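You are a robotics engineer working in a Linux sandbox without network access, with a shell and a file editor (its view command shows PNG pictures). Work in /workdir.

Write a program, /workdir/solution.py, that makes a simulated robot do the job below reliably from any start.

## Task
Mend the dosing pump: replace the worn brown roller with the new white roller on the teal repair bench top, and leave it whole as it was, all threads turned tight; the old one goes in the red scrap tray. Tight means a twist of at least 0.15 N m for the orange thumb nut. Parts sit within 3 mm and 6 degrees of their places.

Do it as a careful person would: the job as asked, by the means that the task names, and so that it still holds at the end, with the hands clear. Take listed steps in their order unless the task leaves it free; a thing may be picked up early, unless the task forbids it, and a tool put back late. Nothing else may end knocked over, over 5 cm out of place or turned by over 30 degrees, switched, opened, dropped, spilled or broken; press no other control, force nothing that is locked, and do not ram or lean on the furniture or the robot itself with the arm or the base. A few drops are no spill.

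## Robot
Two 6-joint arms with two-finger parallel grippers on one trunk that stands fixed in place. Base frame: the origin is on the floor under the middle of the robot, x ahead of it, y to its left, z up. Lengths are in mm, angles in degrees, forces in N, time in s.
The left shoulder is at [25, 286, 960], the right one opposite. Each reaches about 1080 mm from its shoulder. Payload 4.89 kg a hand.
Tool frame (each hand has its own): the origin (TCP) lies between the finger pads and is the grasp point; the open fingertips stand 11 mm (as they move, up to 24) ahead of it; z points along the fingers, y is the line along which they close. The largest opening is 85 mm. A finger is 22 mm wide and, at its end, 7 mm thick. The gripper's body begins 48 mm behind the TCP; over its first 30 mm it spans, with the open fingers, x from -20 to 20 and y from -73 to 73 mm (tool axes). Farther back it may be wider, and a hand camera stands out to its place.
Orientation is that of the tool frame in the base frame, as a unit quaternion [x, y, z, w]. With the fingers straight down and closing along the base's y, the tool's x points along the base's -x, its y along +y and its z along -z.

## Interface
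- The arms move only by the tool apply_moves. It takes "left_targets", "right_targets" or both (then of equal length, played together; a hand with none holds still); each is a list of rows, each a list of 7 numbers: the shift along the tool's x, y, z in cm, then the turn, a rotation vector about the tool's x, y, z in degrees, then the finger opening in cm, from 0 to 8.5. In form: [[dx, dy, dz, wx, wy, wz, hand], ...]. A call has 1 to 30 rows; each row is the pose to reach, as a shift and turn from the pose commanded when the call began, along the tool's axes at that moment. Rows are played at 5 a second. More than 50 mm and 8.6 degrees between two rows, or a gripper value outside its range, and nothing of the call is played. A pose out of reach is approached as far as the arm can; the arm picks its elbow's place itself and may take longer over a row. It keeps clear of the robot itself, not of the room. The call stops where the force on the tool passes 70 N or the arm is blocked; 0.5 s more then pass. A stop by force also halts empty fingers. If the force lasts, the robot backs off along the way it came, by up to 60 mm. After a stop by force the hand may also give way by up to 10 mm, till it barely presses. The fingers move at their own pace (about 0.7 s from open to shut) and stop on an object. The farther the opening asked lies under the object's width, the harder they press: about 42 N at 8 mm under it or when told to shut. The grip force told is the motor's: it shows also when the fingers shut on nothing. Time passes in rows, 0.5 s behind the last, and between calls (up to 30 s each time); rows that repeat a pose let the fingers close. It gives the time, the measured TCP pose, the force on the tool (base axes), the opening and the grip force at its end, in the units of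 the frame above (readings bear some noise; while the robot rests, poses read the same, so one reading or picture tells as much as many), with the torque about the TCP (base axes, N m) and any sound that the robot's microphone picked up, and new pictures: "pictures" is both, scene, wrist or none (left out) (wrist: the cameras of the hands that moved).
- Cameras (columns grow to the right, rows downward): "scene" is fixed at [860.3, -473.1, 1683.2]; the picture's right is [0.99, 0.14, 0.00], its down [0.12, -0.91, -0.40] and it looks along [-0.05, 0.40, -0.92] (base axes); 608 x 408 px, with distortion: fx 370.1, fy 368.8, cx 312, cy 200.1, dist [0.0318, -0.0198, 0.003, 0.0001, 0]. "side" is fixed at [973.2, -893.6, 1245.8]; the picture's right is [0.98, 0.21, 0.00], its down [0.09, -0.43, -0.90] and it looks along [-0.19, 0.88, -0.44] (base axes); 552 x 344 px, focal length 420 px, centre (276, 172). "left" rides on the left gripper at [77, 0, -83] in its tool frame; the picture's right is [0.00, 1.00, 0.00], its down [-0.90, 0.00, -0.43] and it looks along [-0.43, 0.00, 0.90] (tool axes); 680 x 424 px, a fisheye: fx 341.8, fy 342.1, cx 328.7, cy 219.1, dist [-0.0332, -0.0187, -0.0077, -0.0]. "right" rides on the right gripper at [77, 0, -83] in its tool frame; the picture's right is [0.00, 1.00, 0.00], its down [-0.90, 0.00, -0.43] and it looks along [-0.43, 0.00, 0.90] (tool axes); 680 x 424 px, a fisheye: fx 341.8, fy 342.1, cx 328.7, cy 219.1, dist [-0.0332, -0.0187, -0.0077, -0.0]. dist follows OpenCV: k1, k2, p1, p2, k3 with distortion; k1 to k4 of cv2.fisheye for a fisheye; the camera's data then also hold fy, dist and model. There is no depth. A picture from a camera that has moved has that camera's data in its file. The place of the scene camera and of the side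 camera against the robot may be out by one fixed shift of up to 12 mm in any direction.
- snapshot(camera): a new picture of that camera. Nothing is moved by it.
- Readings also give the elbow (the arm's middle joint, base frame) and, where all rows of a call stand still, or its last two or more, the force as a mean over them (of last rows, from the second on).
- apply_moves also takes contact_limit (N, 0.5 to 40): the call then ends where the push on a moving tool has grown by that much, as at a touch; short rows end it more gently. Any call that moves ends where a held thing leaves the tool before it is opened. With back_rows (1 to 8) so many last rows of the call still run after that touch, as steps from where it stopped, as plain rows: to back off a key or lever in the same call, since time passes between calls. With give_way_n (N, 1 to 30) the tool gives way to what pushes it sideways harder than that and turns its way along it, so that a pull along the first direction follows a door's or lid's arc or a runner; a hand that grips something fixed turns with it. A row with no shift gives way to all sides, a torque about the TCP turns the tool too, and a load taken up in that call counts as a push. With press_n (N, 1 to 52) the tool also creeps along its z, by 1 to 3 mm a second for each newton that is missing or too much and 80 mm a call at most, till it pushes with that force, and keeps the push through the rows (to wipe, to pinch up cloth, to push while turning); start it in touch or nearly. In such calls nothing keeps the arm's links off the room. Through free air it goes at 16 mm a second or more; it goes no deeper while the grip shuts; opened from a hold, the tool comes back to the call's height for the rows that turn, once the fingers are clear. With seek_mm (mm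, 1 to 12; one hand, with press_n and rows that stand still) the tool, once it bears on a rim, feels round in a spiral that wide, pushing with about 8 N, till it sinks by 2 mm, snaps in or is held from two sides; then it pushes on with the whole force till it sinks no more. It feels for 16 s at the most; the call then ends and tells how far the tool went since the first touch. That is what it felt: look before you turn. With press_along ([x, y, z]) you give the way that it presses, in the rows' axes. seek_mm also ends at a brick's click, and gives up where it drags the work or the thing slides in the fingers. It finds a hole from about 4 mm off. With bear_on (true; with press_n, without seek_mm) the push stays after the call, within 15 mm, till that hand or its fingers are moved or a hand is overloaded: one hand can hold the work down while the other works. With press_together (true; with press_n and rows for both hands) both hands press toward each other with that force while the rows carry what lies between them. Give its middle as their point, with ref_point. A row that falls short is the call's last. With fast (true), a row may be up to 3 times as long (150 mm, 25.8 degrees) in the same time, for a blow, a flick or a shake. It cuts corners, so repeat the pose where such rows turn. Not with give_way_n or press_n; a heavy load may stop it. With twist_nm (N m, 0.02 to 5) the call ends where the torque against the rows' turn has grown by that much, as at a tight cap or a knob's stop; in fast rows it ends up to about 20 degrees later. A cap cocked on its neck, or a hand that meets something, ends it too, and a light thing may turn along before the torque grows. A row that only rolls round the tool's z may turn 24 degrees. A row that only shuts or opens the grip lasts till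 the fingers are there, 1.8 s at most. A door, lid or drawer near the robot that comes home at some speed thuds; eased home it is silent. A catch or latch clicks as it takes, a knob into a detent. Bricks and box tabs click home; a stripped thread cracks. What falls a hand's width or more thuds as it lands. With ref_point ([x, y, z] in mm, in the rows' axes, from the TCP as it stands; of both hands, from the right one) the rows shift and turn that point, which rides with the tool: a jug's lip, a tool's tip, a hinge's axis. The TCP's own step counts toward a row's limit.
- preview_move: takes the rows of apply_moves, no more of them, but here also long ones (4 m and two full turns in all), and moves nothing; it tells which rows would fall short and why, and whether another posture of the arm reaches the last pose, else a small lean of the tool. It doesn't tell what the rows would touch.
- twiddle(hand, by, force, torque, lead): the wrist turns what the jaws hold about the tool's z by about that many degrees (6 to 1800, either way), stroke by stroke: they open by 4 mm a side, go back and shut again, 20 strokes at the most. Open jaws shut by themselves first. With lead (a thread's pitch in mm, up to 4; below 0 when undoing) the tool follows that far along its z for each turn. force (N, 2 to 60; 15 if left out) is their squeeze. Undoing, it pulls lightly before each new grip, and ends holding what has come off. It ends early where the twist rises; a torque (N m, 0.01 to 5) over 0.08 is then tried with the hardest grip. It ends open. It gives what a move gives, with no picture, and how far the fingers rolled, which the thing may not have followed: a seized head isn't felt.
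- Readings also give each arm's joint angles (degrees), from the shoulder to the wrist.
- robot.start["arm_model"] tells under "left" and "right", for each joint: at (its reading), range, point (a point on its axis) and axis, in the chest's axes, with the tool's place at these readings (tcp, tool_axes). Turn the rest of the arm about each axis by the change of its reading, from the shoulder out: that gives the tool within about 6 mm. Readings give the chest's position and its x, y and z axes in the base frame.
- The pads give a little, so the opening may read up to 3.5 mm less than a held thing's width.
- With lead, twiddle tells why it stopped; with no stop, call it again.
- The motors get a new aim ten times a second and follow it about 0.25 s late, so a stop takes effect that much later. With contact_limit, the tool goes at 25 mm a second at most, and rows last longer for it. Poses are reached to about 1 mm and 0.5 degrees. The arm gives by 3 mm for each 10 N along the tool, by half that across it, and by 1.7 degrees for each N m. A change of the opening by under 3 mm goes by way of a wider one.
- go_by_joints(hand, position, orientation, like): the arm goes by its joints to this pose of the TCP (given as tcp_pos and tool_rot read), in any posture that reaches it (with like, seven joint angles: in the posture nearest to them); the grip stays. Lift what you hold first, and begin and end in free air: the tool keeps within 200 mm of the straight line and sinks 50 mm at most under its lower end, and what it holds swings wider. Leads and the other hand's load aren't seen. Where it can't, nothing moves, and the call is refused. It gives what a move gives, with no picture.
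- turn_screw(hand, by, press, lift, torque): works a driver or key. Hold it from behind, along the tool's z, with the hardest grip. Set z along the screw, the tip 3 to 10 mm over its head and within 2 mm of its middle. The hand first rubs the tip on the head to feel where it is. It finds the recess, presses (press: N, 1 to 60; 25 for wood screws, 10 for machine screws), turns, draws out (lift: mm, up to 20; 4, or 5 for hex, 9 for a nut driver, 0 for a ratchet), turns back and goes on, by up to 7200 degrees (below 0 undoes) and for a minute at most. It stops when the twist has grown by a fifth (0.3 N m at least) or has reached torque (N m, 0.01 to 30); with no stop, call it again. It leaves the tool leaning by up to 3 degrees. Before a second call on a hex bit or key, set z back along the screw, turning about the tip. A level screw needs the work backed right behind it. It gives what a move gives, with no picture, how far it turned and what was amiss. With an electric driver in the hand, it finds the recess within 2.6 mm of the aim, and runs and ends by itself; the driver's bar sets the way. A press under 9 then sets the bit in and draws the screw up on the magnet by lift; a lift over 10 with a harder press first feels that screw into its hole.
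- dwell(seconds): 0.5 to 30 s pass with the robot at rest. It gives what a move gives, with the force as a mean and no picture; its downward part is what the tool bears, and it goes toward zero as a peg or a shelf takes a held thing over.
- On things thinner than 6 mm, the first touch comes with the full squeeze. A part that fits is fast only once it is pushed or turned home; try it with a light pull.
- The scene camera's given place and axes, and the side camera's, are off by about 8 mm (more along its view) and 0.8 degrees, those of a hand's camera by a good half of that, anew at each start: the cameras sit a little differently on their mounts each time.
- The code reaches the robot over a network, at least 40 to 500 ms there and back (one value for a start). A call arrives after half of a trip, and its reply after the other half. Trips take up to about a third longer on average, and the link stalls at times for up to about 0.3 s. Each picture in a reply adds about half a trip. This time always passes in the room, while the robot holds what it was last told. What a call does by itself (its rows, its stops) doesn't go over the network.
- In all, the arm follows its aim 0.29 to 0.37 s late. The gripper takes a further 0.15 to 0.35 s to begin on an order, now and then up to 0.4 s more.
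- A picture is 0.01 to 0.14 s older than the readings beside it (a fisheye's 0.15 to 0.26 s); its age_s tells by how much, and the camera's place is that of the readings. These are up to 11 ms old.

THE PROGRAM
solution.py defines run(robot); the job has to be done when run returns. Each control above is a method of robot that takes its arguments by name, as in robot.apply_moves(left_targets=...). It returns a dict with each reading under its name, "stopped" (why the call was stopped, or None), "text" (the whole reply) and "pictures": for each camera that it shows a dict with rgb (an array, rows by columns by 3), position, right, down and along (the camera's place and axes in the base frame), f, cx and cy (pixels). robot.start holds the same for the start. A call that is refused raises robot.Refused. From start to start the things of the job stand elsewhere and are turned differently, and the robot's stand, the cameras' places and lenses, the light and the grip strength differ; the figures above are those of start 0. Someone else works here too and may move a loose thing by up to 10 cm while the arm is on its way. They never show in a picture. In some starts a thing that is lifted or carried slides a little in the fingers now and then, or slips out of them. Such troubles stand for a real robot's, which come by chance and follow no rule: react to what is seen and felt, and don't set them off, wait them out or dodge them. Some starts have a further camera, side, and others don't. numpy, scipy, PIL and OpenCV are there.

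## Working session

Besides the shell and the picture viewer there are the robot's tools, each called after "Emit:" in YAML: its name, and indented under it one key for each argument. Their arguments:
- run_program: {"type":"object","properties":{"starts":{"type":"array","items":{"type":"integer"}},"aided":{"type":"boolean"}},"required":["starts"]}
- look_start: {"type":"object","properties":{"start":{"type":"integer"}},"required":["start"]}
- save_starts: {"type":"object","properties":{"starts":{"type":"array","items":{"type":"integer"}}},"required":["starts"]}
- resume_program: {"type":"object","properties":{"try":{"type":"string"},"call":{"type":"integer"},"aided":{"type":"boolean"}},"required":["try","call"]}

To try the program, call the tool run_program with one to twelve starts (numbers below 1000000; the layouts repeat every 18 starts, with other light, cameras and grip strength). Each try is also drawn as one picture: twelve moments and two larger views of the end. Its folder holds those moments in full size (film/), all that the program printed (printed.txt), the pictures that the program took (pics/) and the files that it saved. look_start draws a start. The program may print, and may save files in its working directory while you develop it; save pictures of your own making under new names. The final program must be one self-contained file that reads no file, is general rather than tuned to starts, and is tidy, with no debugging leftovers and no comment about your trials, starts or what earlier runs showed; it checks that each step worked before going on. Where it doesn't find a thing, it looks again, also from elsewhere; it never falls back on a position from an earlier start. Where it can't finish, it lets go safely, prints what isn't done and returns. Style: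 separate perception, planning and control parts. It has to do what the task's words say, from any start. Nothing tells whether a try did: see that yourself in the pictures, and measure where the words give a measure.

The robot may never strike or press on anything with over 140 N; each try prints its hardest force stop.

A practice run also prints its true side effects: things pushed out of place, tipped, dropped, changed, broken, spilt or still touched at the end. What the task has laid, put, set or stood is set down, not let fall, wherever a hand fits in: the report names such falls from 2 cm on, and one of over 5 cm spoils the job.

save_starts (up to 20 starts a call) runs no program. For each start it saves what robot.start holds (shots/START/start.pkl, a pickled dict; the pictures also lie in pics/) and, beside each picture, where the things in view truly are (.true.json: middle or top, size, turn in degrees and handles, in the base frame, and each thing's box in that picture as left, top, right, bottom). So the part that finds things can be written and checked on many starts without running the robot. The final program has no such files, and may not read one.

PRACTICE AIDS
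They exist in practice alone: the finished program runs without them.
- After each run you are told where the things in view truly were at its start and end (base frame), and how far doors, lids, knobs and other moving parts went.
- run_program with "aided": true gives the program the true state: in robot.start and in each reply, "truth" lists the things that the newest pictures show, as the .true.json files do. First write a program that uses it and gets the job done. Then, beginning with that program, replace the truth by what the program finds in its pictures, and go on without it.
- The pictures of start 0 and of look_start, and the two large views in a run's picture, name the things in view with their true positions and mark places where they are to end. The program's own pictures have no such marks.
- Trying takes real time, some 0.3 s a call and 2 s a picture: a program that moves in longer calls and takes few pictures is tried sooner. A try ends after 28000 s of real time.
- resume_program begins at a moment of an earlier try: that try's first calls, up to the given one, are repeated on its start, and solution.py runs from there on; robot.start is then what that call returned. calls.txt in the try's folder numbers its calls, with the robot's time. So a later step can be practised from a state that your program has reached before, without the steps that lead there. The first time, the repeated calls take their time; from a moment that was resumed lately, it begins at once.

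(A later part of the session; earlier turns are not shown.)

View /workdir/dev/m1.png

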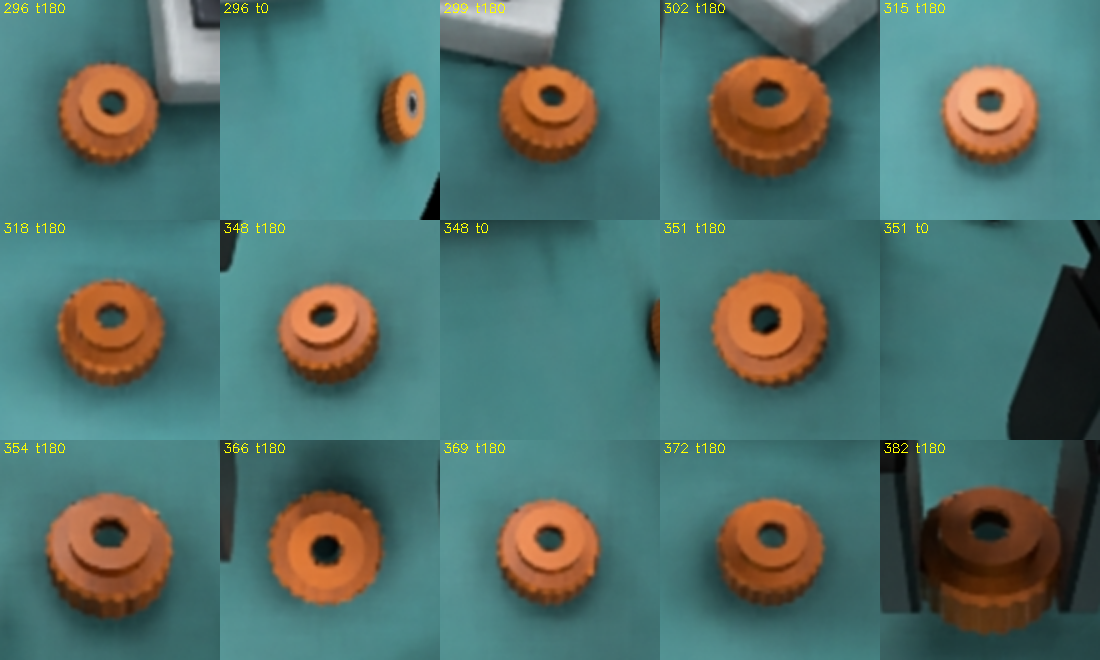

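```bash
cd /workdir/dev; ls; wc -l src/*.py; cat b.sh mk.sh; cat src/1_shapes.py
```

```text
a.py
b.sh
cal.pkl
cal.py
cal2.pkl
core.py
data
data.py
ed.py
exp6.py
exp7.py
exp8.py
f0.log
f8.log
fake.py
fake_all.log
fk2.py
harness.py
inject.py
lib0.py
m0.png
m1.png
main.py
mk.sh
mont.py
nutlog.py
src
src_v1
summ.py
t1.py
t2.py
t3.py
t4.py
t5.py
t6.py
t7.py
t8.py
u1.py
u2.py
u3.py
u4.py
u5.py
u6.py
u7.py
u8.py
u9.py
v1.py
vis.py
  225 src/1_shapes.py
  324 src/2_perception.py
  388 src/3_planning.py
  658 src/4_control.py
   34 src/5_job.py
 1629 total
#!/bin/sh
cd /workdir/dev; cat src/[1-5]_*.py > main.py
#!/bin/sh
# mk.sh [extra files]: builds solution.py with the logging harness
cd /workdir/dev; ./b.sh; cat main.py harness.py "$@" > /workdir/solution.py
"""Mends the dosing pump: opens it, swaps the worn roller for the new one, closes it and tightens the nuts.

The right hand does the work and its camera does the measuring. The file has five parts: shapes, perception,
planning, control and the job. Lengths are in mm, angles in degrees, forces in N and torques in N m.
"""
import itertools
from dataclasses import dataclass
from functools import cached_property, lru_cache

import cv2
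import numpy as np
from scipy import ndimage
from scipy.spatial.transform import Rotation

# ======================================================================================================================
# Shapes: poses, and the build of the things and of the hand
# ======================================================================================================================

X, Y, Z = np.eye(3)


def length(v):
    return np.linalg.norm(v, axis=-1)


def unit(v):
    return v / np.maximum(length(v), 1e-9)[..., None]


def wrapped(angle, period=360):
    return (angle + period / 2) % period - period / 2


def bearing(v):
    return np.degrees(np.arctan2(v[1], v[0]))


def angle_between(a, b):
    return np.degrees(np.arccos(np.clip(unit(a) @ unit(b), -1, 1)))


def turned(axis, angle=1.0):
    return cv2.Rodrigues(np.radians(angle) * np.asarray(axis, float))[0]


def rotation_vector(R):
    return Rotation.from_matrix(R).as_rotvec(degrees=True)


def swing(a, b):
    """The shortest rotation that takes direction a to direction b."""
    return turned(unit(np.cross(a, b)), angle_between(a, b))


def pointing_down(heading, lean=0.0):
    """Tool axes with the fingers down and the camera facing the heading; lean tips the fingers that way."""
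    return turned(Z, heading) @ turned(Y, 180 - lean)


class Pose:
    """A position p and axes R."""

    def __init__(self, p=(0, 0, 0), R=np.eye(3)):
        self.p, self.R = np.array(p, float), np.array(R, float)

    def __mul__(self, other):
        return Pose(self.apply(other.p), self.R @ other.R)

    def inverse(self):
        return Pose(-self.R.T @ self.p, self.R.T)

    def apply(self, points):
        return np.asarray(points) @ self.R.T + self.p

    def raised(self, height):
        return Pose(self.p + height * Z, self.R)

    def nudged(self, twist):
        """Shifted by twist[:3] and turned on the spot by the rotation vector twist[3:]."""
        return Pose(self.p + twist[:3], turned(twist[3:]) @ self.R)

    def toward(self, other, share):
        return self.nudged(share * np.r_[other.p - self.p, rotation_vector(other.R @ self.R.T)])

    @property
    def axis(self):
        return self.R[:, 2]

    @property
    def yaw(self):
        return bearing(self.R[:, 0])

    @property
    def tilt(self):
        return angle_between(self.axis, Z)


def cylinder(radius, low, high, at=(0, 0), corners=40):
    around = np.arange(corners) * 2 * np.pi / corners
    rim = np.c_[np.cos(around), np.sin(around)] * radius + at
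    return np.vstack([np.c_[rim, np.full(corners, z)] for z in {low, high}])


def block(x, y, z, step=np.inf):
    """A box as its corners or, with a step, as a grid of points."""
    sides = [np.unique(np.linspace(a, b, 2 + int(abs(b - a) / step))) for a, b in (x, y, z)]
    return np.array(list(itertools.product(*sides)))


def rounded_block(x, y, z, radius):
    ball = unit(np.array([d for d in itertools.product((0, 0.5, 1), repeat=3) if max(d) == 1]))
    corners = block(x, y, z)
    outward = np.sign(corners - corners.mean(0))
    return (corners[:, None] + radius * outward[:, None] * (ball - 1)).reshape(-1, 3)


def both_sides(solid, axis=0):
    return [solid, solid * (1 - 2 * np.eye(3)[axis])]


@dataclass(frozen=True, eq=False)
class Shape:
    """A thing as a union of convex solids, in a frame at the middle of its foot."""
    colour: str
    solids: list            # what shows in its outline
    holes: list = ()        # rims of the openings that show from above
    faint: list = ()        # solids that show in some light only
    unseen: list = ()       # further solids that take up room
    symmetry: int = 0       # the turn about z that brings it onto itself; 0 if it is round
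    reversible: bool = False
    width: float = 0        # between the fingers
    band: tuple = (0, 0)    # the heights between which the fingers hold it
    depth: float = 0        # how far the fingertips like to pass the middle of that band
    entry: float = 0        # how far above its seat it meets its pins

    @cached_property
    def bulk(self):
        return [*self.solids, *self.faint, *self.unseen]

    @cached_property
    def points(self):
        return np.vstack(self.bulk)

    @cached_property
    def middle(self):
        return (self.points.min(0) + self.points.max(0)) / 2

    @cached_property
    def radius(self):
        return length(self.points - self.middle).max()


# The pump's frame lies on the bench under the rotor, x along the row of studs and y toward the motor housing.
STUD_X, PIN_RADIUS, PIN_ANGLES = 56, 18.9, (-90, 30, 150)
PINS = [turned(Z, angle) @ X * PIN_RADIUS for angle in PIN_ANGLES]
ROLLER_SEAT, DISC_SEAT, COVER_SEAT, NUT_SEAT = 33, 59, 65, 74
NUT_TOP, THREAD_PITCH, THREAD_LENGTH = 14, 1.0, 6.0
LABEL = np.array([38.7, 84.3, 51.4])

NUT = Shape('orange', [cylinder(13, 5.3, NUT_TOP), cylinder(7, 0, 6)], holes=[cylinder(6, 15, 15)],
            width=26, band=(5.3, NUT_TOP), depth=6, entry=12)
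COVER = Shape('pale', [block((-68, 68), (-28, 28), (0, 9), step=12)], symmetry=180, reversible=True,
              width=56, band=(0, 9), depth=2.5, entry=21)
DISC = Shape('blue', [cylinder(27, 5, 6), cylinder(8, 6, 20)], faint=[cylinder(27, 0, 6)],
             holes=[cylinder(2.85, 6, 6, pin[:2], corners=16) for pin in PINS], symmetry=120,
             width=17, band=(7, 19), depth=4.5, entry=6)
WHITE_ROLLER, BROWN_ROLLER = (Shape(colour, [cylinder(9.85, 0, 26.2)], reversible=True,
                                    width=19.5, band=(0, 26), depth=3, entry=32) for colour in ('pale', 'brown'))
TRAY = Shape('red', [rounded_block((-65, 65), (-50, 50), (0, 26), 3)], symmetry=180)
TRAY_FLOOR = 4
TRAY_BULK = [block((-65, 65), (-50, 50), (0, TRAY_FLOOR)), *both_sides(block((61, 65), (-50, 50), (0, 26))),
             *both_sides(block((-65, 65), (46, 50), (0, 26)), axis=1)]
PUMP = Shape('not teal',
             [rounded_block((-75.4, 75.4), (-60.5, 112.5), (2.5, 22), 4),
              rounded_block((-75.4, 75.4), (56.3, 112.5), (10, 51), 3.8),
              *both_sides(rounded_block((46, 66), (-28, 28), (20, COVER_SEAT), 1.7))],
             unseen=[block((-68, 68), (-47, 56), (0, 28)), cylinder(28, 0, ROLLER_SEAT),
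                     *both_sides(block((27.5, 35), (-68, 0), (0, 49))), *both_sides(block((26, 37), (-50, -41), (0, 51))),
                     *[np.vstack([block((28, 45), (0, 0), (0, 54)) @ turned(Z, a).T for a in (first, first + 20)])
                       for first in range(0, 180, 20)],
                     *both_sides(cylinder(3, 0, 86, (STUD_X, 0), corners=12))])
PIN_SOLIDS = [cylinder(2.5, 0, COVER_SEAT, pin[:2], corners=12) for pin in PINS]

FULL_OPENING = 85
PAD_HALF_WIDTH, PAD_LENGTH, PAD_THICKNESS = 11, 38, 7
CAMERA_ON_HAND = Pose((77, 0, -83), np.array([Y, (-0.9025, 0, -0.4307), (-0.4307, 0, 0.9025)]).T)


def fingertip(opening):
    """How far the fingertips stand ahead of the TCP."""
    return float(np.interp(opening, (20, 26, 40, 56, 70, 85), (24, 23.7, 22.6, 19.9, 16.5, 11.3)))


@lru_cache(maxsize=None)
def finger_solids(opening):
    """The pads, the backs of the fingers and their links, in the tool frame."""
    tip, face = fingertip(opening), opening / 2
    root, back = tip - PAD_LENGTH, face + PAD_THICKNESS
    pad = block((-PAD_HALF_WIDTH, PAD_HALF_WIDTH), (face, back), (root, tip), step=4.5)
    spine = np.vstack([block((-7, 7), (back, back + 3), (tip - 5, tip - 5), step=5),
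                       block((-8, 8), (back, back + 9), (root, root), step=5)])
    links = np.vstack([block((-17, 17), (face + 2, face + 34), (root - 2, root - 2), step=9),
                       block((-20, 20), (12, 73), (-80, -80), step=15)])
    return [side for solid in (pad, spine, links) for side in both_sides(solid, axis=1)]


HAND_BODY = np.vstack([block((-20, 20), (-73, 73), (-48, -48), step=14), block((55, 100), (-22, 22), (-110, -65), step=20),
                       *[cylinder(radius, z, z, corners=18) for radius, z in ((48, -80), (50, -130), (58, -185), (60, -240))]])


@dataclass(eq=False)
class Thing:
    name: str
    shape: Shape
    pose: Pose = None       # None while it is in the hand or its place isn't known
    seat: Pose = None       # where it belongs, in the pump's frame
    mounted: bool = False   # it sits on its pins and moves with the pump
    rise: float = 0         # how far above its seat it sits there
    last_seen: np.ndarray = None

    @property
    def place(self):
        return self.seat.raised(self.rise)
```

```bash
cd /workdir/dev; cat src/2_perception.py
```

```text
# ======================================================================================================================
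# Perception: outlines of known shapes, laid on the colour edges in the pictures
# ======================================================================================================================

# Lowest and highest hue, least saturation and least brightness of the strong colours.
HUES = {'orange': (11, 42, 0.3, 35), 'brown': (12, 40, 0.35, 15), 'blue': (205, 250, 0.5, 25),
        'red': (-20, 11, 0.5, 40), 'yellow': (46, 72, 0.45, 90), 'teal': (150, 198, 0.28, 25)}
# The mix of red, green and blue that falls most clearly at the edge of each colour.
CONTRAST = {'orange': (1, 0, -1), 'brown': (0, 1, -1), 'blue': (0, -1, 1), 'red': (1, -1, 0),
            'pale': (1, -0.4, -0.3), 'not teal': (1, -0.5, -0.4)}
# The ways in which a pose may be off, each as large as its likely error: on a level support, and in free space.
LEVEL_MOVES = np.array([[5, 0, 0, 0, 0, 0], [0, 5, 0, 0, 0, 0], [0, 0, 0, 0, 0, 8.]])
FREE_MOVES = np.diag([5, 5, 5, 20, 20, 20.])
MOUNT_ERROR = np.array([4, 4, 4, 0.5, 0.5, 0.5])
GOOD_MATCH = 0.7


class View:
    """A picture with its camera. For a hand camera, mount corrects its place and opening tells where the fingers are."""

    def __init__(self, picture, mount=np.zeros(6), opening=None):
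        self.rgb = cv2.GaussianBlur(np.asarray(picture['rgb'], np.float32), (0, 0), 0.6)
        self.f = picture['f']
        self.K = np.array([[self.f, 0, picture['cx']], [0, picture.get('fy', self.f), picture['cy']], [0, 0, 1]], float)
        self.fisheye = picture.get('model') == 'fisheye'
        self.dist = np.array(picture.get('dist', np.zeros(5)), float)
        axes = np.array([picture['right'], picture['down'], picture['along']]).T
        self.stated = Pose(picture['position'], Rotation.from_matrix(axes).as_matrix())
        self.tool = self.stated * CAMERA_ON_HAND.inverse()
        self.remount(mount)
        self.visible = np.ones(self.rgb.shape[:2], bool)
        if opening is not None:
            self.visible = ~self.silhouette([self.tool.apply(solid) for solid in finger_solids(round(opening))])
        self._masks, self._edges = {}, {}

    def remount(self, mount):
        self.pose = self.stated * Pose().nudged(mount)

    def pixels(self, points):
        q = self.pose.inverse().apply(np.atleast_2d(points))
        aside = np.maximum(length(q[:, :2]), 1e-9)
        off_axis = np.minimum(np.arctan2(aside, q[:, 2]), 1.3 if self.fisheye else 0.9)
        if self.fisheye:
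            radius = off_axis * np.polyval([*self.dist[3::-1], 1], off_axis ** 2)
            flat = q[:, :2] * (radius / aside)[:, None]
        else:
            k1, k2, p1, p2, k3 = self.dist
            x, y = (q[:, :2] * (np.tan(off_axis) / aside)[:, None]).T
            r2 = x * x + y * y
            gain = np.polyval([k3, k2, k1, 1], r2)
            flat = np.c_[x * gain + 2 * p1 * x * y + p2 * (r2 + 2 * x * x), y * gain + p1 * (r2 + 2 * y * y) + 2 * p2 * x * y]
        return flat * np.diag(self.K)[:2] + self.K[:2, 2]

    def rays(self, pixels):
        """Lines of sight through the pixels, in the camera's axes."""
        pixels = np.array(pixels, float).reshape(-1, 1, 2)
        if not len(pixels):
            return np.zeros((0, 3))
        undistort = cv2.fisheye.undistortPoints if self.fisheye else cv2.undistortPoints
        flat = undistort(pixels, self.K, self.dist)[:, 0]
        return unit(np.c_[flat, np.ones(len(flat))])

    def sight(self, pixel):
        """The line of sight through one pixel, in the base's axes."""
        return self.pose.R @ self.rays(pixel)[0]

    def at_height(self, pixel, z):
        sight = self.sight(pixel)
        return self.pose.p + sight * (z - self.pose.p[2]) / min(sight[2], -0.05)

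    def scale(self, point):
        """Pixels to a millimetre at that point."""
        return self.f / length(point - self.pose.p)

    def shows(self, mask, points):
        """For each point, whether it falls on the mask."""
        column, row = np.round(self.pixels(points)).astype(int).T
        inside = (column >= 0) & (column < mask.shape[1]) & (row >= 0) & (row < mask.shape[0])
        return inside & mask[np.where(inside, row, 0), np.where(inside, column, 0)]

    def silhouette(self, solids):
        canvas = np.zeros(self.rgb.shape[:2], np.uint8)
        for solid in solids:
            cv2.fillConvexPoly(canvas, cv2.convexHull(np.round(self.pixels(solid)).astype(np.int32)), 1)
        return canvas > 0

    def mask(self, colour):
        if colour not in self._masks:
            self._masks[colour] = self._classify(colour) & self.visible
        return self._masks[colour]

    def _classify(self, colour):
        hue, saturation, value = cv2.split(cv2.cvtColor(self.rgb, cv2.COLOR_RGB2HSV))

        def within(low, high, least_saturation, least_value):
            return ((hue - low) % 360 <= high - low) & (saturation >= least_saturation) & (value >= least_value)

        if colour not in ('teal', 'not teal', 'pale'):
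            return within(*HUES[colour])
        teal = within(*HUES['teal'])
        washed_out = saturation < (np.percentile(saturation[teal], 65) if teal.any() else 0.42) - 0.1
        if colour == 'pale':
            return washed_out & (value > 55)
        teal &= ~washed_out
        return teal if colour == 'teal' else ~teal

    def edges(self, colour):
        """Rays through the border of that colour, each set to a fraction of a pixel."""
        if colour not in self._edges:
            self._edges[colour] = self.rays(self._border(ndimage.binary_opening(self.mask(colour)), CONTRAST[colour]))
        return self._edges[colour]

    def _border(self, region, contrast):
        rows, columns = (index[:30000] for index in np.nonzero(region & ~ndimage.binary_erosion(region, border_value=1)))
        if not len(rows):
            return []
        soft = cv2.GaussianBlur(region.astype(np.float32), (0, 0), 1.5)
        outward = -unit(np.c_[cv2.Sobel(soft, -1, 1, 0)[rows, columns], cv2.Sobel(soft, -1, 0, 1)[rows, columns]])
        steps = np.arange(-5, 4.6, 0.5)
        across = (np.c_[columns, rows][:, None] + steps[:, None] * outward[:, None]).astype(np.float32)

        def sampled(image):
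            return cv2.remap(image.astype(np.float32), across, None, cv2.INTER_LINEAR, borderMode=cv2.BORDER_REPLICATE)

        fall = np.maximum(-np.diff(sampled(self.rgb @ contrast)), 0)
        steepest = 3 + fall[:, 3:-3].argmax(1)
        fall *= np.abs(np.arange(fall.shape[1]) - steepest[:, None]) <= 3
        offset = fall @ (steps[1:] - 0.25) / np.maximum(fall.sum(1), 1e-6)
        sound = (fall.sum(1) > 5) & (sampled(self.visible)[:, 8:-2].min(1) > 0.5)
        return (np.c_[columns, rows] + offset[:, None] * outward)[sound]

    def blobs(self, mask):
        """The middle pixel and the area of each patch of the mask."""
        _, _, stats, middles = cv2.connectedComponentsWithStats(ndimage.binary_opening(mask).astype(np.uint8))
        return [(middle, area) for middle, area in zip(middles[1:], stats[1:, cv2.CC_STAT_AREA]) if area >= 8]


def outline_distance(shape, pose, view, rays):
    """How many pixels each ray passes outside the shape's outline; below 0 inside it."""
    seen = view.pose.inverse() * pose
    ahead = unit(seen.apply(shape.middle))
    aside = unit(np.cross(Y, ahead))
    axes = np.array([aside, np.cross(ahead, aside), ahead]).T

    def flattened(points):
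        points = points @ axes
        return view.f * points[:, :2] / np.maximum(points[:, 2], 0.05 * length(points))[:, None]

    def outside(solid):
        corners = flattened(seen.apply(solid))
        corners = corners[cv2.convexHull(corners.astype(np.float32), returnPoints=False)[:, 0]]
        normals = unit((np.roll(corners, -1, 0) - corners)[:, ::-1] * (1, -1))
        return (spots @ normals.T - (corners * normals).sum(1)).max(1)

    spots = flattened(rays)
    distance = np.min([outside(solid) for solid in shape.solids], axis=0)
    for solid in shape.faint:
        distance = np.minimum(distance, np.maximum(outside(solid), 0))
    if seen.axis @ ahead < -0.2:
        distance = np.max([distance, *(-outside(rim) for rim in shape.holes)], axis=0)
    return distance


def edges_near(shape, pose, view, gate, most=300):
    """The edge rays of the shape's colour within so many pixels of its outline."""
    rays = view.edges(shape.colour)
    middle = view.pose.inverse().apply(pose.apply(shape.middle))
    cone = np.arcsin(min(shape.radius / length(middle), 1)) + gate / view.f
    rays = rays[rays @ unit(middle) > np.cos(cone)]
    rays = rays[np.abs(outline_distance(shape, pose, view, rays)) < gate]
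    return rays[::1 + len(rays) // most]


def robust_solve(residuals, start, softness, rounds=7):
    """Gauss-Newton that gives little weight to outliers. The unknowns are scaled to about 1 and drawn lightly to 0."""
    x, identity = np.array(start, float), np.eye(len(start))
    for _ in range(rounds):
        r = residuals(x)
        slopes = np.array([(residuals(x + 1e-3 * e) - r) / 1e-3 for e in identity])
        weighted = slopes / (1 + (r / softness) ** 2)
        step = np.linalg.solve(weighted @ slopes.T + 2 * identity, -(weighted @ r + 2 * x))
        x += step
        if length(step) < 0.004:
            break
    return x


def fit(shape, pose, views, moves=LEVEL_MOVES, gates=(12, 3)):
    """The pose, reached by the given moves, that lays the shape's outline best on the edges in the views."""
    x = np.zeros(len(moves))
    for gate in gates:
        edges = [(view, edges_near(shape, pose.nudged(x @ moves), view, gate)) for view in views]
        x = robust_solve(lambda x: np.concatenate([outline_distance(shape, pose.nudged(x @ moves), view, rays)
                                                   for view, rays in edges]), x, gate / 4)
    return pose.nudged(x @ moves)


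def match(shape, pose, view):
    """The share of the outline's inside that has the shape's colour, less a penalty for that colour around it."""
    corners = view.pixels(pose.apply(shape.points))
    low, high = corners.min(0).astype(int) - 8, corners.max(0).astype(int) + 8
    step = 1 + int(np.prod(high - low) ** 0.5 / 70)
    pixels = np.mgrid[low[0]:high[0]:step, low[1]:high[1]:step].reshape(2, -1).T
    in_picture = ((pixels >= 0) & (pixels < view.visible.shape[::-1])).all(1)
    pixels = pixels[in_picture]
    pixels = pixels[view.visible[pixels[:, 1], pixels[:, 0]]]
    distance = outline_distance(shape, pose, view, view.rays(pixels))
    coloured = view.mask(shape.colour)[pixels[:, 1], pixels[:, 0]]
    inside, around = coloured[distance < -1], coloured[(distance > 1.5) & (distance < 6)]
    if in_picture.mean() < 0.5 or len(inside) < 15 or len(around) < 10:
        return 0.0
    return inside.mean() - around.mean() ** 2


def support(shape, pose, views):
    """A count of the edge points on the outline, to choose between rival poses of one shape."""
    return sum(np.exp(-outline_distance(shape, pose, view, edges_near(shape, pose, view, 3, most=9999)) ** 2).sum()
               for view in views)


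def best_fit(shape, guesses, views, moves=LEVEL_MOVES, gates=(30, 10, 3)):
    return max((fit(shape, guess, views, moves, gates) for guess in guesses), key=lambda pose: support(shape, pose, views))


def assembly(parts):
    """The pump's shape together with the parts mounted on it."""
    return Shape(PUMP.colour, PUMP.solids + [part.place.apply(solid) for part in parts for solid in part.shape.solids])


def spot_pump(view):
    """The rough pose of the whole pump from its nuts, knob and label, or None. The nuts' spacing gives the distance."""
    oranges, best, least = view.blobs(view.mask('orange')), None, 15
    for (left, left_area), (right, right_area) in itertools.permutations(sorted(oranges, key=lambda b: -b[1])[:20], 2):
        a, b = (view.at_height(pixel, view.pose.p[2] - 1) - view.pose.p for pixel in (left, right))
        middle = view.pose.p + (a + b) / 2 * 2 * STUD_X / length(a - b)
        nut_area = np.pi * (13 * view.scale(middle)) ** 2
        if not all(0.25 < area / nut_area < 1.8 for area in (left_area, right_area)):
            continue
        pose = Pose(middle - (NUT_SEAT + 10) * Z, turned(Z, bearing(b - a)))
        miss = sum(min((length(pixel - view.pixels(pose.apply(point))[0]) for pixel, _ in view.blobs(view.mask(colour))),
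                       default=np.inf) for colour, point in (('yellow', LABEL), ('blue', (DISC_SEAT + 15) * Z)))
        if miss / view.scale(middle) / 2 < least:
            best, least = pose, miss / view.scale(middle) / 2
    if best is None:
        return None
    sight = unit(best.p - view.pose.p)
    return fit(PUMP, best, [view], np.vstack([LEVEL_MOVES, [*30 * sight, 0, 0, 0]]), gates=(15 * view.scale(best.p), 3, 2))


def calibrate(views, pump, whole):
    """The hand camera's mount and the pump's pose, solved together from views taken with the hand turned and leaned."""
    def unpack(x):
        for view in views:
            view.remount(x[:6] * MOUNT_ERROR)
        pose = pump.nudged(np.r_[x[6:9] * 15, 0, 0, x[9] * 3])
        return [(NUT, pose * Pose((side * STUD_X, 0, NUT_SEAT))) for side in (-1, 1)] + [(whole, pose)]

    def residuals(x):
        placed = unpack(x)
        return np.concatenate([outline_distance(*placed[i], view, rays) for view, i, rays in edges])

    x = np.zeros(10)
    for gate, count in ((45, 2), (12, 2), (5, 3), (2.5, 3)):
        edges = [(view, i, edges_near(shape, pose, view, gate, most=200))
                 for i, (shape, pose) in enumerate(unpack(x)[:count]) for view in views]
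        x = robust_solve(residuals, x, gate / 4)
    return x[:6] * MOUNT_ERROR, unpack(x)[-1][1], np.median(np.abs(residuals(x)))


def sightings(shape, view, level, known):
    """Pixels of patches with the shape's colour and size outside the known solids, those most alone on the bench first."""
    size = np.ptp(shape.points, axis=0)
    mask = view.mask(shape.colour) & ~ndimage.binary_dilation(view.silhouette(known), iterations=2)
    labels, found = ndimage.label(ndimage.binary_opening(mask))[0], []
    for label, box in enumerate(ndimage.find_objects(labels), 1):
        box = tuple(slice(max(side.start - 5, 0), side.stop + 5) for side in box)
        patch = ndimage.binary_fill_holes(labels[box] == label)
        pixel = (ndimage.center_of_mass(patch) + np.array([side.start for side in box]))[::-1]
        scale = view.scale(view.at_height(pixel, level + 10))
        if 0.2 < patch.sum() / (size[0] * size[1] * scale ** 2) < 3.5 and ndimage.distance_transform_edt(patch).max() > 0.2 * size[1] * scale:
            rim = ndimage.binary_dilation(patch, iterations=5) & ~ndimage.binary_dilation(patch, iterations=2)
            found.append((view.mask('teal')[box][rim].mean(), pixel))
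    return [pixel for _, pixel in sorted(found, key=lambda entry: -entry[0])]


def crossing(views, pixels):
    """The point nearest to the lines of sight through the pixels, and by how much they miss it."""
    across = [np.eye(3) - np.outer(view.sight(pixel), view.sight(pixel)) for view, pixel in zip(views, pixels)]
    point = np.linalg.lstsq(sum(across), sum(a @ view.pose.p for a, view in zip(across, views)), rcond=None)[0]
    return point, max(length(a @ (point - view.pose.p)) for a, view in zip(across, views))


def any_pose(shape, middle, views):
    """The pose of a part that may stand, lie or lean, from two or more views."""
    attitudes = [turned(Z, spin) for spin in range(0, shape.symmetry or 1, 30)]
    if shape is not COVER:
        tilt = 40 if shape is DISC else 90
        attitudes += [turned(Z, spin) @ turned(Y, tilt) for spin in range(0, 180 if shape.reversible else 360, 45)]
    if not shape.reversible:
        attitudes.append(turned(Y, 180))
    pose = best_fit(shape, [Pose(middle - R @ shape.middle, R) for R in attitudes], views, FREE_MOVES)
    if shape is DISC:
        pose = best_fit(shape, [pose * Pose(R=turned(Z, spin)) for spin in range(0, 120, 20)], views, FREE_MOVES, (8, 3))
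    return flipped(shape, pose) if shape.reversible and pose.tilt > 90 else pose


def flipped(shape, pose):
    return pose * Pose(2 * shape.middle, turned(Y, 180))


def in_hand(shape, held, view):
    """Where a held part shows in the tool frame. It can slide between the pads, and pitch or spin there."""
    x, y, z = view.tool.R.T
    pose = view.tool * held
    moves = np.array([[*x, 0, 0, 0], [*2 * z, 0, 0, 0], [*0.3 * y, 0, 0, 0], [0, 0, 0, *2 * y], [0, 0, 0, *2 * pose.axis]])
    pose = fit(shape, pose, [view], moves, gates=(16, 6, 3))
    return view.tool.inverse() * pose, match(shape, pose, view)


def brown_share(view, pose):
    """How much of the top of a roller at that pose shows brown."""
    return view.shows(view.mask('brown'), pose.apply(cylinder(6.5, 26, 26, corners=24))).mean()
```

```bash
cd /workdir/dev; cat src/3_planning.py
```

```text
# ======================================================================================================================
# Planning: what stands where, what the arm reaches, and poses and paths that keep the hand clear
# ======================================================================================================================

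LEANS = (0, 22, 12, 30, -15, -30, -45, -60)
LOWEST_LEAN, HIGHEST_LEAN = -66, 31
WRIST_RANGE = 168
CARRY_HEIGHT, TRAVEL_MARGIN = 36, 12


class Kinematics:
    """The arm in closed form: a pan joint, two links in one plane and a wrist of three joints."""

    def __init__(self, start, side):
        chest = Pose(start['chest position'], np.array(start['chest axes']).T)
        model = start['arm_model'][side]
        point, axis, tcp = chest.apply(model['point']), np.array(model['axis']) @ chest.R.T, chest.apply(model['tcp'])
        self.shoulder = point[0]
        self.span = sum(length(np.cross(point[b] - point[a], axis[1])) for a, b in ((1, 3), (3, 4)))
        self.offset = (point[5] - point[0]) @ axis[1]
        self.wrist_link, self.hand_link = (abs((tcp - point[5]) @ axis[joint]) for joint in (5, 6))

    def outward(self, point):
        return bearing(point - self.shoulder)

    def _wrist(self, p, fingers):
        """The first wrist joint in the arm's plane, and the way from it to the tool's axis."""
        centre = p - self.hand_link * fingers
        pan = self.outward(centre) - np.degrees(np.arcsin(self.offset / max(length((centre - self.shoulder)[:2]), 200)))
        normal = turned(Z, pan) @ Y
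        link = unit(np.cross(fingers, normal))
        return centre - self.offset * normal - self.wrist_link * link, link

    def roll(self, tool):
        """The angle of the last joint."""
        return bearing(self._wrist(tool.p, tool.axis)[1] @ tool.R * (-1, 1, 1))

    def with_roll(self, p, fingers, roll):
        link = self._wrist(p, fingers)[1]
        return Pose(p, np.array([-link, np.cross(link, fingers), fingers]).T @ turned(Z, roll))

    def reaches(self, tool, level):
        wrist = self._wrist(tool.p, tool.axis)[0]
        return (300 < length(wrist - self.shoulder) < self.span - 7 and wrist[2] > level + 135
                and abs(self.roll(tool)) <= WRIST_RANGE + 3)


class Bench:
    """The bench top around the pump: its level, and which ground has been seen to be bare."""
    SIZE, CELL = 1300, 4

    def __init__(self, pump):
        self.level = pump.p[2]
        self.corner = pump.p[:2] - self.SIZE / 2
        count = self.SIZE // self.CELL
        self.cells = self.corner + (np.indices((count, count))[::-1].reshape(2, -1).T + 0.5) * self.CELL
        self.bare = np.zeros((count, count), bool)

    def add_view(self, view):
        points = np.c_[self.cells, np.full(len(self.cells), self.level)]
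        steep = unit(points - view.pose.p)[:, 2] < -0.35
        self.bare |= (steep & view.shows(ndimage.binary_erosion(view.mask('teal')), points)).reshape(self.bare.shape)

    def footprint(self, solid):
        return cv2.convexHull(np.round(solid[:, :2] - self.corner).astype(np.int32))

    def account_for(self, thing):
        """The ground under a known thing, and the little that it hides, holds nothing else."""
        canvas = np.zeros(self.bare.shape, np.uint8)
        cv2.fillConvexPoly(canvas, self.footprint(thing.pose.apply(thing.shape.points)) // self.CELL, 1)
        self.bare |= ndimage.binary_dilation(canvas, iterations=4)

    def near_bare(self, point):
        return self.bare.ravel()[length(self.cells - point[:2]) < 45].any()

    def strange_heights(self):
        """Ground that never showed bare may hold something that rises steeply from its edge."""
        bare = ndimage.binary_closing(self.bare, iterations=2)
        top = np.full(bare.shape, 120, np.float32)
        if bare.any():
            cv2.fillConvexPoly(top, cv2.convexHull(cv2.findNonZero(bare.astype(np.uint8))), 270)
        heights = np.minimum(2.5 * self.CELL * ndimage.distance_transform_edt(~bare), top).astype(np.float32)
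        return self.level + cv2.resize(heights, (self.SIZE, self.SIZE), interpolation=cv2.INTER_NEAREST)


class Relief:
    """The height of whatever stands on the bench, millimetre by millimetre."""

    def __init__(self, bench, solids):
        self.level, self.corner = bench.level, bench.corner
        known = np.zeros((bench.SIZE, bench.SIZE), np.float32)
        for solid in sorted(solids, key=lambda solid: solid[:, 2].max()):
            cv2.fillConvexPoly(known, bench.footprint(solid), float(solid[:, 2].max()))
        self._maps = {0: np.maximum(known, bench.strange_heights())}

    def _cells(self, points):
        return tuple(np.clip(np.round(points[:, :2] - self.corner), 0, Bench.SIZE - 1).astype(int).T[::-1])

    def height(self, points, spread):
        """The greatest height within the spread of each point."""
        if spread not in self._maps:
            disc = cv2.getStructuringElement(cv2.MORPH_ELLIPSE, (2 * spread + 1,) * 2)
            self._maps[spread] = cv2.dilate(self._maps[0], disc)
        return self._maps[spread][self._cells(points)]

    @cached_property
    def _clearances(self):
        return cv2.distanceTransform(np.uint8(self._maps[0] < self.level + 1), cv2.DIST_L2, 5)

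    def clearance(self, points):
        """How far the bench is bare around each point."""
        return self._clearances[self._cells(points)]

    def gap(self, points, spread):
        return (points[:, 2] - self.height(points, spread)).min()

    def has_room(self, tool, openings):
        """Whether the hand fits at that pose, and so anywhere straight above it, at each of the openings."""
        return (all(self.gap(tool.apply(np.vstack(finger_solids(round(opening)))), 1) >= 1 for opening in openings)
                and self.gap(tool.apply(HAND_BODY), 8) >= 6)

    def rise_to_travel(self, tool, carried):
        """How far the hand, with the solids that it carries, has to rise from that pose to move about freely."""
        points = tool.apply(np.vstack([HAND_BODY, *carried]))
        return max(0, TRAVEL_MARGIN - self.gap(points, 12), self.level + CARRY_HEIGHT - points[:, 2].min())


class Planner:
    """Plans for the scene as it stands. A grip is given as "held", the part's pose in the tool frame."""

    def __init__(self, kinematics, relief, pump):
        self.kinematics, self.relief, self.pump = kinematics, relief, pump

    def headings(self, favourite=None, step=15):
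        favourite = self.pump.yaw + 90 if favourite is None else favourite
        return [favourite + turn for turn in sorted(range(step - 180, 181, step), key=abs)]

    def can_work_at(self, tool, openings, rise=30):
        return (self.relief.has_room(tool, openings)
                and all(self.kinematics.reaches(tool.raised(height), self.relief.level) for height in (0, rise)))

    def path(self, start, goal, carried, stride):
        """Poses that lead up, across just clear of everything, and down to the goal, within the wrist's range."""
        rolls = [self.kinematics.roll(pose) for pose in (start, goal)]
        steps = max(length((goal.p - start.p)[:2]) / stride, (abs(rolls[1] - rolls[0]) + angle_between(start.axis, goal.axis)) / 7)
        poses = [self.kinematics.with_roll(start.p + share * (goal.p - start.p), unit(start.axis + share * (goal.axis - start.axis)),
                                           rolls[0] + share * (rolls[1] - rolls[0]))
                 for share in np.linspace(0, 1, 2 + int(steps))]
        if steps < 0.3:
            return [goal]
        rises = ndimage.maximum_filter1d([self.relief.rise_to_travel(pose, carried) for pose in poses], 3)
        return [pose.raised(rise) for pose, rise in zip(poses, rises)] + [goal]

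    def viewpoints(self, point, distance):
        """Up to two poses from which the camera sees the point from clearly different sides."""
        found = []
        for lean, heading in itertools.product((0, 20, 30), self.headings()):
            R = pointing_down(heading, lean)
            tool = Pose(point - distance * R[:, 2], R)
            tool = tool.raised(self.relief.rise_to_travel(tool, finger_solids(FULL_OPENING)))
            sight = unit(point - (tool * CAMERA_ON_HAND).p)
            if (tool.p[2] < point[2] + distance + 70 and self.kinematics.reaches(tool, self.relief.level)
                    and all(angle_between(sight, other) > 28 for _, other in found)):
                found.append((tool, sight))
            if len(found) == 2:
                break
        return [tool for tool, _ in found]

    def grasp(self, part, next_places):
        """A tool pose and opening to take the part so that next_places(held) has an answer, or None."""
        shape, tip = part.shape, fingertip(part.shape.width)
        for lean, spare in itertools.product(LEANS, (16, 9)):
            tried = 0
            for deeper, aside in itertools.product((0, -2, 3, -4, -6), (0, 4, -4, 8, -8, 11, -11)):
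                for R in self._attitudes(part, lean):
                    grip_point = part.pose.apply(np.mean(shape.band) * Z)
                    tool = Pose(grip_point - R @ (aside, 0, tip - shape.depth - deeper), R)
                    held = tool.inverse() * part.pose
                    if self._holds_well(shape, held) and self.can_work_at(tool, (shape.width + spare, shape.width), shape.entry + 10):
                        if next_places(held) is not None:
                            return tool, shape.width + spare
                        tried += 1
                        if part.pose.tilt < 5:
                            break
                if tried >= (3 if part.pose.tilt < 5 else 70):
                    break
        return None

    def _attitudes(self, part, lean):
        """Tool axes whose fingers close across the part."""
        shape, pose = part.shape, part.pose
        if shape is COVER:
            across = [pose.R[:, 1], -pose.R[:, 1]]
        elif 5 <= pose.tilt <= 175:
            across = [side * unit(np.cross(pose.axis, Z)) for side in (1, -1)]
        else:
            hole_in_view = [pose.yaw + angle + 180 for angle in PIN_ANGLES] if shape is DISC else []
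            return [pointing_down(heading, lean) for heading in hole_in_view + self.headings()]
        attitudes = [pointing_down(bearing(line) - 90, lean) for line in across]
        return sorted((swing(R[:, 1], line) @ R for R, line in zip(attitudes, across)),
                      key=lambda R: abs(self.kinematics.roll(Pose(pose.p, R))))

    @staticmethod
    def _holds_well(shape, held):
        """Whether enough of the part's band lies between the pads."""
        x, _, z = held.apply(np.outer(np.linspace(*shape.band, 20), Z)).T
        share = np.mean((np.abs(x) < PAD_HALF_WIDTH - 0.5) & (z < fingertip(shape.width) - 0.5))
        return share * np.ptp(shape.band) >= min(0.6 * np.ptp(shape.band), 9)

    def on_seat(self, part, held):
        """The tool pose that has the held part on its seat in the pump, or None. A nut leaves the wrist a full stroke."""
        shape, seat = part.shape, self.pump * part.seat
        if shape is NUT and (angle_between(held.axis, -Z) > 2.5 or length(held.apply(NUT_TOP * Z)[:2]) > 1.5):
            return None
        spins = range(0, 360, shape.symmetry or 10)
        tools = [seat * Pose(R=turned(Z, spin)) * held.inverse() for spin in spins]
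        if shape is NUT:
            tools.sort(key=lambda tool: abs(self.kinematics.roll(tool) + WRIST_RANGE - 5))
        elif not shape.symmetry:
            tools.sort(key=lambda tool: angle_between(np.cross(tool.R[:, 1], Z), (self.pump.p - seat.p) * (1, 1, 0)))
        return next((tool for tool in tools if tool.axis[2] < -0.85
                     and self.can_work_at(tool, (shape.width + 8, shape.width), shape.entry + 15)), None)

    def on_bench(self, part, held, wish, tilt=0):
        """A tool pose that sets the held part down at that tilt, on bare bench near the wish, or None."""
        shape, level = part.shape, self.relief.level
        around = block((-200, 200), (-200, 200), (0, 0), step=15)
        spots = wish + around[np.argsort(length(around))]
        spots = spots[self.relief.clearance(spots) > 44]
        headings = self.headings(self.pump.yaw, 90) if shape is COVER else self.headings(step=30)
        for lean, spot, heading in itertools.product(self._leans(shape, held, tilt), spots[:200], headings):
            tool = self._standing(shape, held, pointing_down(heading, lean), spot, level)
            if (self.relief.clearance((tool * held).apply(shape.points)).min() > 22
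                    and self.can_work_at(tool, (shape.width + 16, shape.width), 60)):
                return tool
        return None

    def in_tray(self, part, held, tray, tilt=0):
        """A tool pose that sets the held part down at that tilt on the tray's floor, or None."""
        inside = block((-36, 36), (-22, 22), (0, 0), step=12)
        spots = tray.apply(inside[np.argsort(length(inside))])
        headings = self.headings(self.kinematics.outward(tray.p), step=30)
        for lean, spot, heading in itertools.product(self._leans(part.shape, held, tilt), spots, headings):
            tool = self._standing(part.shape, held, pointing_down(heading, lean), spot, tray.p[2] + TRAY_FLOOR)
            if self.can_work_at(tool, (part.shape.width + 12,), 45):
                return tool
        return None

    def _leans(self, shape, held, tilt):
        """The leans of the tool that give the held part that tilt and let it meet the ground before the fingers do."""
        upright = np.degrees(np.arctan2(-held.axis[0], -held.axis[2]))
        fingers = np.vstack(finger_solids(round(shape.width)))
        leans = {round(wrapped(upright + side * tilt, 180 if shape.reversible else 360), 1) for side in (1, -1)}
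        return [lean for lean in leans if LOWEST_LEAN <= lean <= HIGHEST_LEAN
                and self._standing(shape, held, pointing_down(0, lean), np.zeros(3), 0).apply(fingers)[:, 2].min() >= 1]

    @staticmethod
    def _standing(shape, held, R, spot, level):
        """The tool pose with axes R that has the part's middle over the spot and its lowest point on the level."""
        placed = Pose(R=R) * held
        return Pose([*(spot - placed.apply(shape.middle))[:2], level - placed.apply(shape.points)[:, 2].min()], R)


class Scene:
    """The things of the job and what is known of their places."""

    def __init__(self, pump):
        self.pump, self.bench = Thing('pump', PUMP), Bench(pump)
        self.tray, self.new_roller = Thing('scrap tray', TRAY), Thing('white roller', WHITE_ROLLER)
        self.nuts = [Thing(f'{name} thumb nut', NUT, seat=Pose((side * STUD_X, 0, NUT_SEAT)), mounted=True)
                     for name, side in (('left', -1), ('right', 1))]
        self.cover = Thing('cover', COVER, seat=Pose(COVER_SEAT * Z), mounted=True)
        self.disc = Thing('rotor disc', DISC, seat=Pose(DISC_SEAT * Z), mounted=True)
        self.rollers = [Thing('roller', WHITE_ROLLER, seat=Pose(pin + ROLLER_SEAT * Z), mounted=True) for pin in PINS]
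        self.parts = [*self.nuts, self.cover, self.disc, *self.rollers, self.new_roller]
        self.place_pump(pump)

    def place_pump(self, pose):
        self.pump.pose = pose
        for part in self.parts:
            if part.mounted:
                part.pose = pose * part.place

    def mount(self, part, rise=0.0):
        part.mounted, part.rise = True, rise
        self.place_pump(self.pump.pose)

    def note_found(self, part, pose):
        """Takes a part's new pose. One that has come to rest on its own pins counts as mounted."""
        part.pose = pose
        if part.seat and pose.tilt < 10:
            x, y, z = pose.p - (self.pump.pose * part.seat).p
            if np.hypot(x, y) < 2.5 and -3 < z < (THREAD_LENGTH + 3 if part.shape is NUT else 3):
                self.mount(part, np.clip(z, 0, THREAD_LENGTH) if part.shape is NUT else 0)

    def turn_rotor(self, angle):
        for part in (self.disc, *self.rollers):
            part.seat = Pose(R=turned(Z, angle)) * part.seat
        self.place_pump(self.pump.pose)

    def pump_outline(self):
        return assembly([part for part in (*self.nuts, self.cover) if part.mounted])

    def solids(self, things):
        return [thing.pose.apply(solid) for thing in things if thing.pose
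                for solid in (TRAY_BULK if thing is self.tray else thing.shape.bulk)]

    def relief(self, without=None):
        things = [thing for thing in (self.pump, self.tray, *self.parts) if thing.pose]
        for thing in things:
            self.bench.account_for(thing)
        pins = [(self.pump.pose * Pose(R=self.disc.seat.R)).apply(pin) for pin in PIN_SOLIDS]
        return Relief(self.bench, self.solids([thing for thing in things if thing is not without]) + pins)

    def over_pump(self, point, margin=0):
        local = self.pump.pose.inverse().apply(point)[:2]
        return ((local > PUMP.points.min(0)[:2] - margin) & (local < PUMP.points.max(0)[:2] + margin)).all()

    def in_tray(self, point):
        return bool(self.tray.pose) and (np.abs(self.tray.pose.inverse().apply(point)[:2]) < (61, 46)).all()

    def track_pump(self, view):
        """Follows the pump in a close view. False if it isn't about where it was."""
        shape, old = self.pump_outline(), self.pump.pose
        new = fit(shape, old, [view], gates=(14, 6, 2.5))
        if support(shape, new, [view]) < 180:
            return False
        self.place_pump(old.toward(new, 0.6) if length(new.p - old.p) < 0.8 else new)
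        return True

    def find_pump(self, view):
        """Finds the pump again by its label, in a view from high up."""
        shape, old = self.pump_outline(), self.pump.pose
        labels = [view.at_height(pixel, old.p[2] + LABEL[2]) for pixel, _ in view.blobs(view.mask('yellow'))]
        guesses = [Pose(label - R @ LABEL, R) for label in labels[:4] for R in (turned(Z, a) @ old.R for a in range(0, 360, 20))]
        pose = best_fit(shape, [old, *guesses], [view])
        if match(shape, pose, view) < 0.5:
            return False
        self.place_pump(pose)
        return True

    def find_tray(self, view):
        found = sightings(TRAY, view, self.bench.level, [])
        middles = [view.at_height(pixel, self.bench.level + 13) - 13 * Z for pixel in found]
        guesses = [Pose(middle, turned(Z, yaw)) for middle in middles for yaw in (0, 45, 90, 135)]
        pose = best_fit(TRAY, guesses, [view]) if guesses else None
        if pose is None or match(TRAY, pose, view) < 0.6:
            return False
        self.tray.pose = pose
        return True

    def confirm(self, part, view):
        """Refines the place of a loose part. False if it isn't about where it was."""
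        pose = fit(part.shape, part.pose, [view])
        if length(pose.p - part.pose.p) > 5 or match(part.shape, pose, view) < GOOD_MATCH - 0.2 * (part.shape is BROWN_ROLLER):
            return False
        part.pose = pose
        return True

    def sightings(self, part, view):
        """Patches that may be the part and aren't explained by other things."""
        colours = {'pale': ('pale', 'not teal'), 'brown': ('orange',)}.get(part.shape.colour, (part.shape.colour,))
        others = [thing for thing in (self.pump, *self.parts) if thing is not part and thing.shape.colour in colours]
        return sightings(part.shape, view, self.bench.level, self.solids(others))

    def plausible(self, point):
        """Whether a part could rest at that point, as against a drawing of one on something upright."""
        height = point[2] - self.bench.level
        return height > -30 and (height < 115 if self.over_pump(point, 30) else height < 40 and self.bench.near_bare(point))

    def recognise(self, part, views):
        """The part's pose from two views, or None."""
        pairs = itertools.product(*(self.sightings(part, view) for view in views))
        crossings = sorted((crossing(views, pair) for pair in pairs), key=lambda found: found[1])
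        for middle, miss in [found for found in crossings if self.plausible(found[0])][:4]:
            if miss < 3 + part.shape.radius / 4:
                pose = any_pose(part.shape, middle, views)
                if np.mean([match(part.shape, pose, view) for view in views]) > GOOD_MATCH - 0.2:
                    return self._at_rest(part.shape, pose, views)
        return None

    def _at_rest(self, shape, pose, views):
        """A part that seems to stand on the bench stands on it exactly."""
        if pose.tilt > 10 or abs(pose.p[2] - self.bench.level) > 4:
            return pose
        return fit(shape, Pose([*pose.p[:2], self.bench.level], swing(pose.axis, Z) @ pose.R), views)
```

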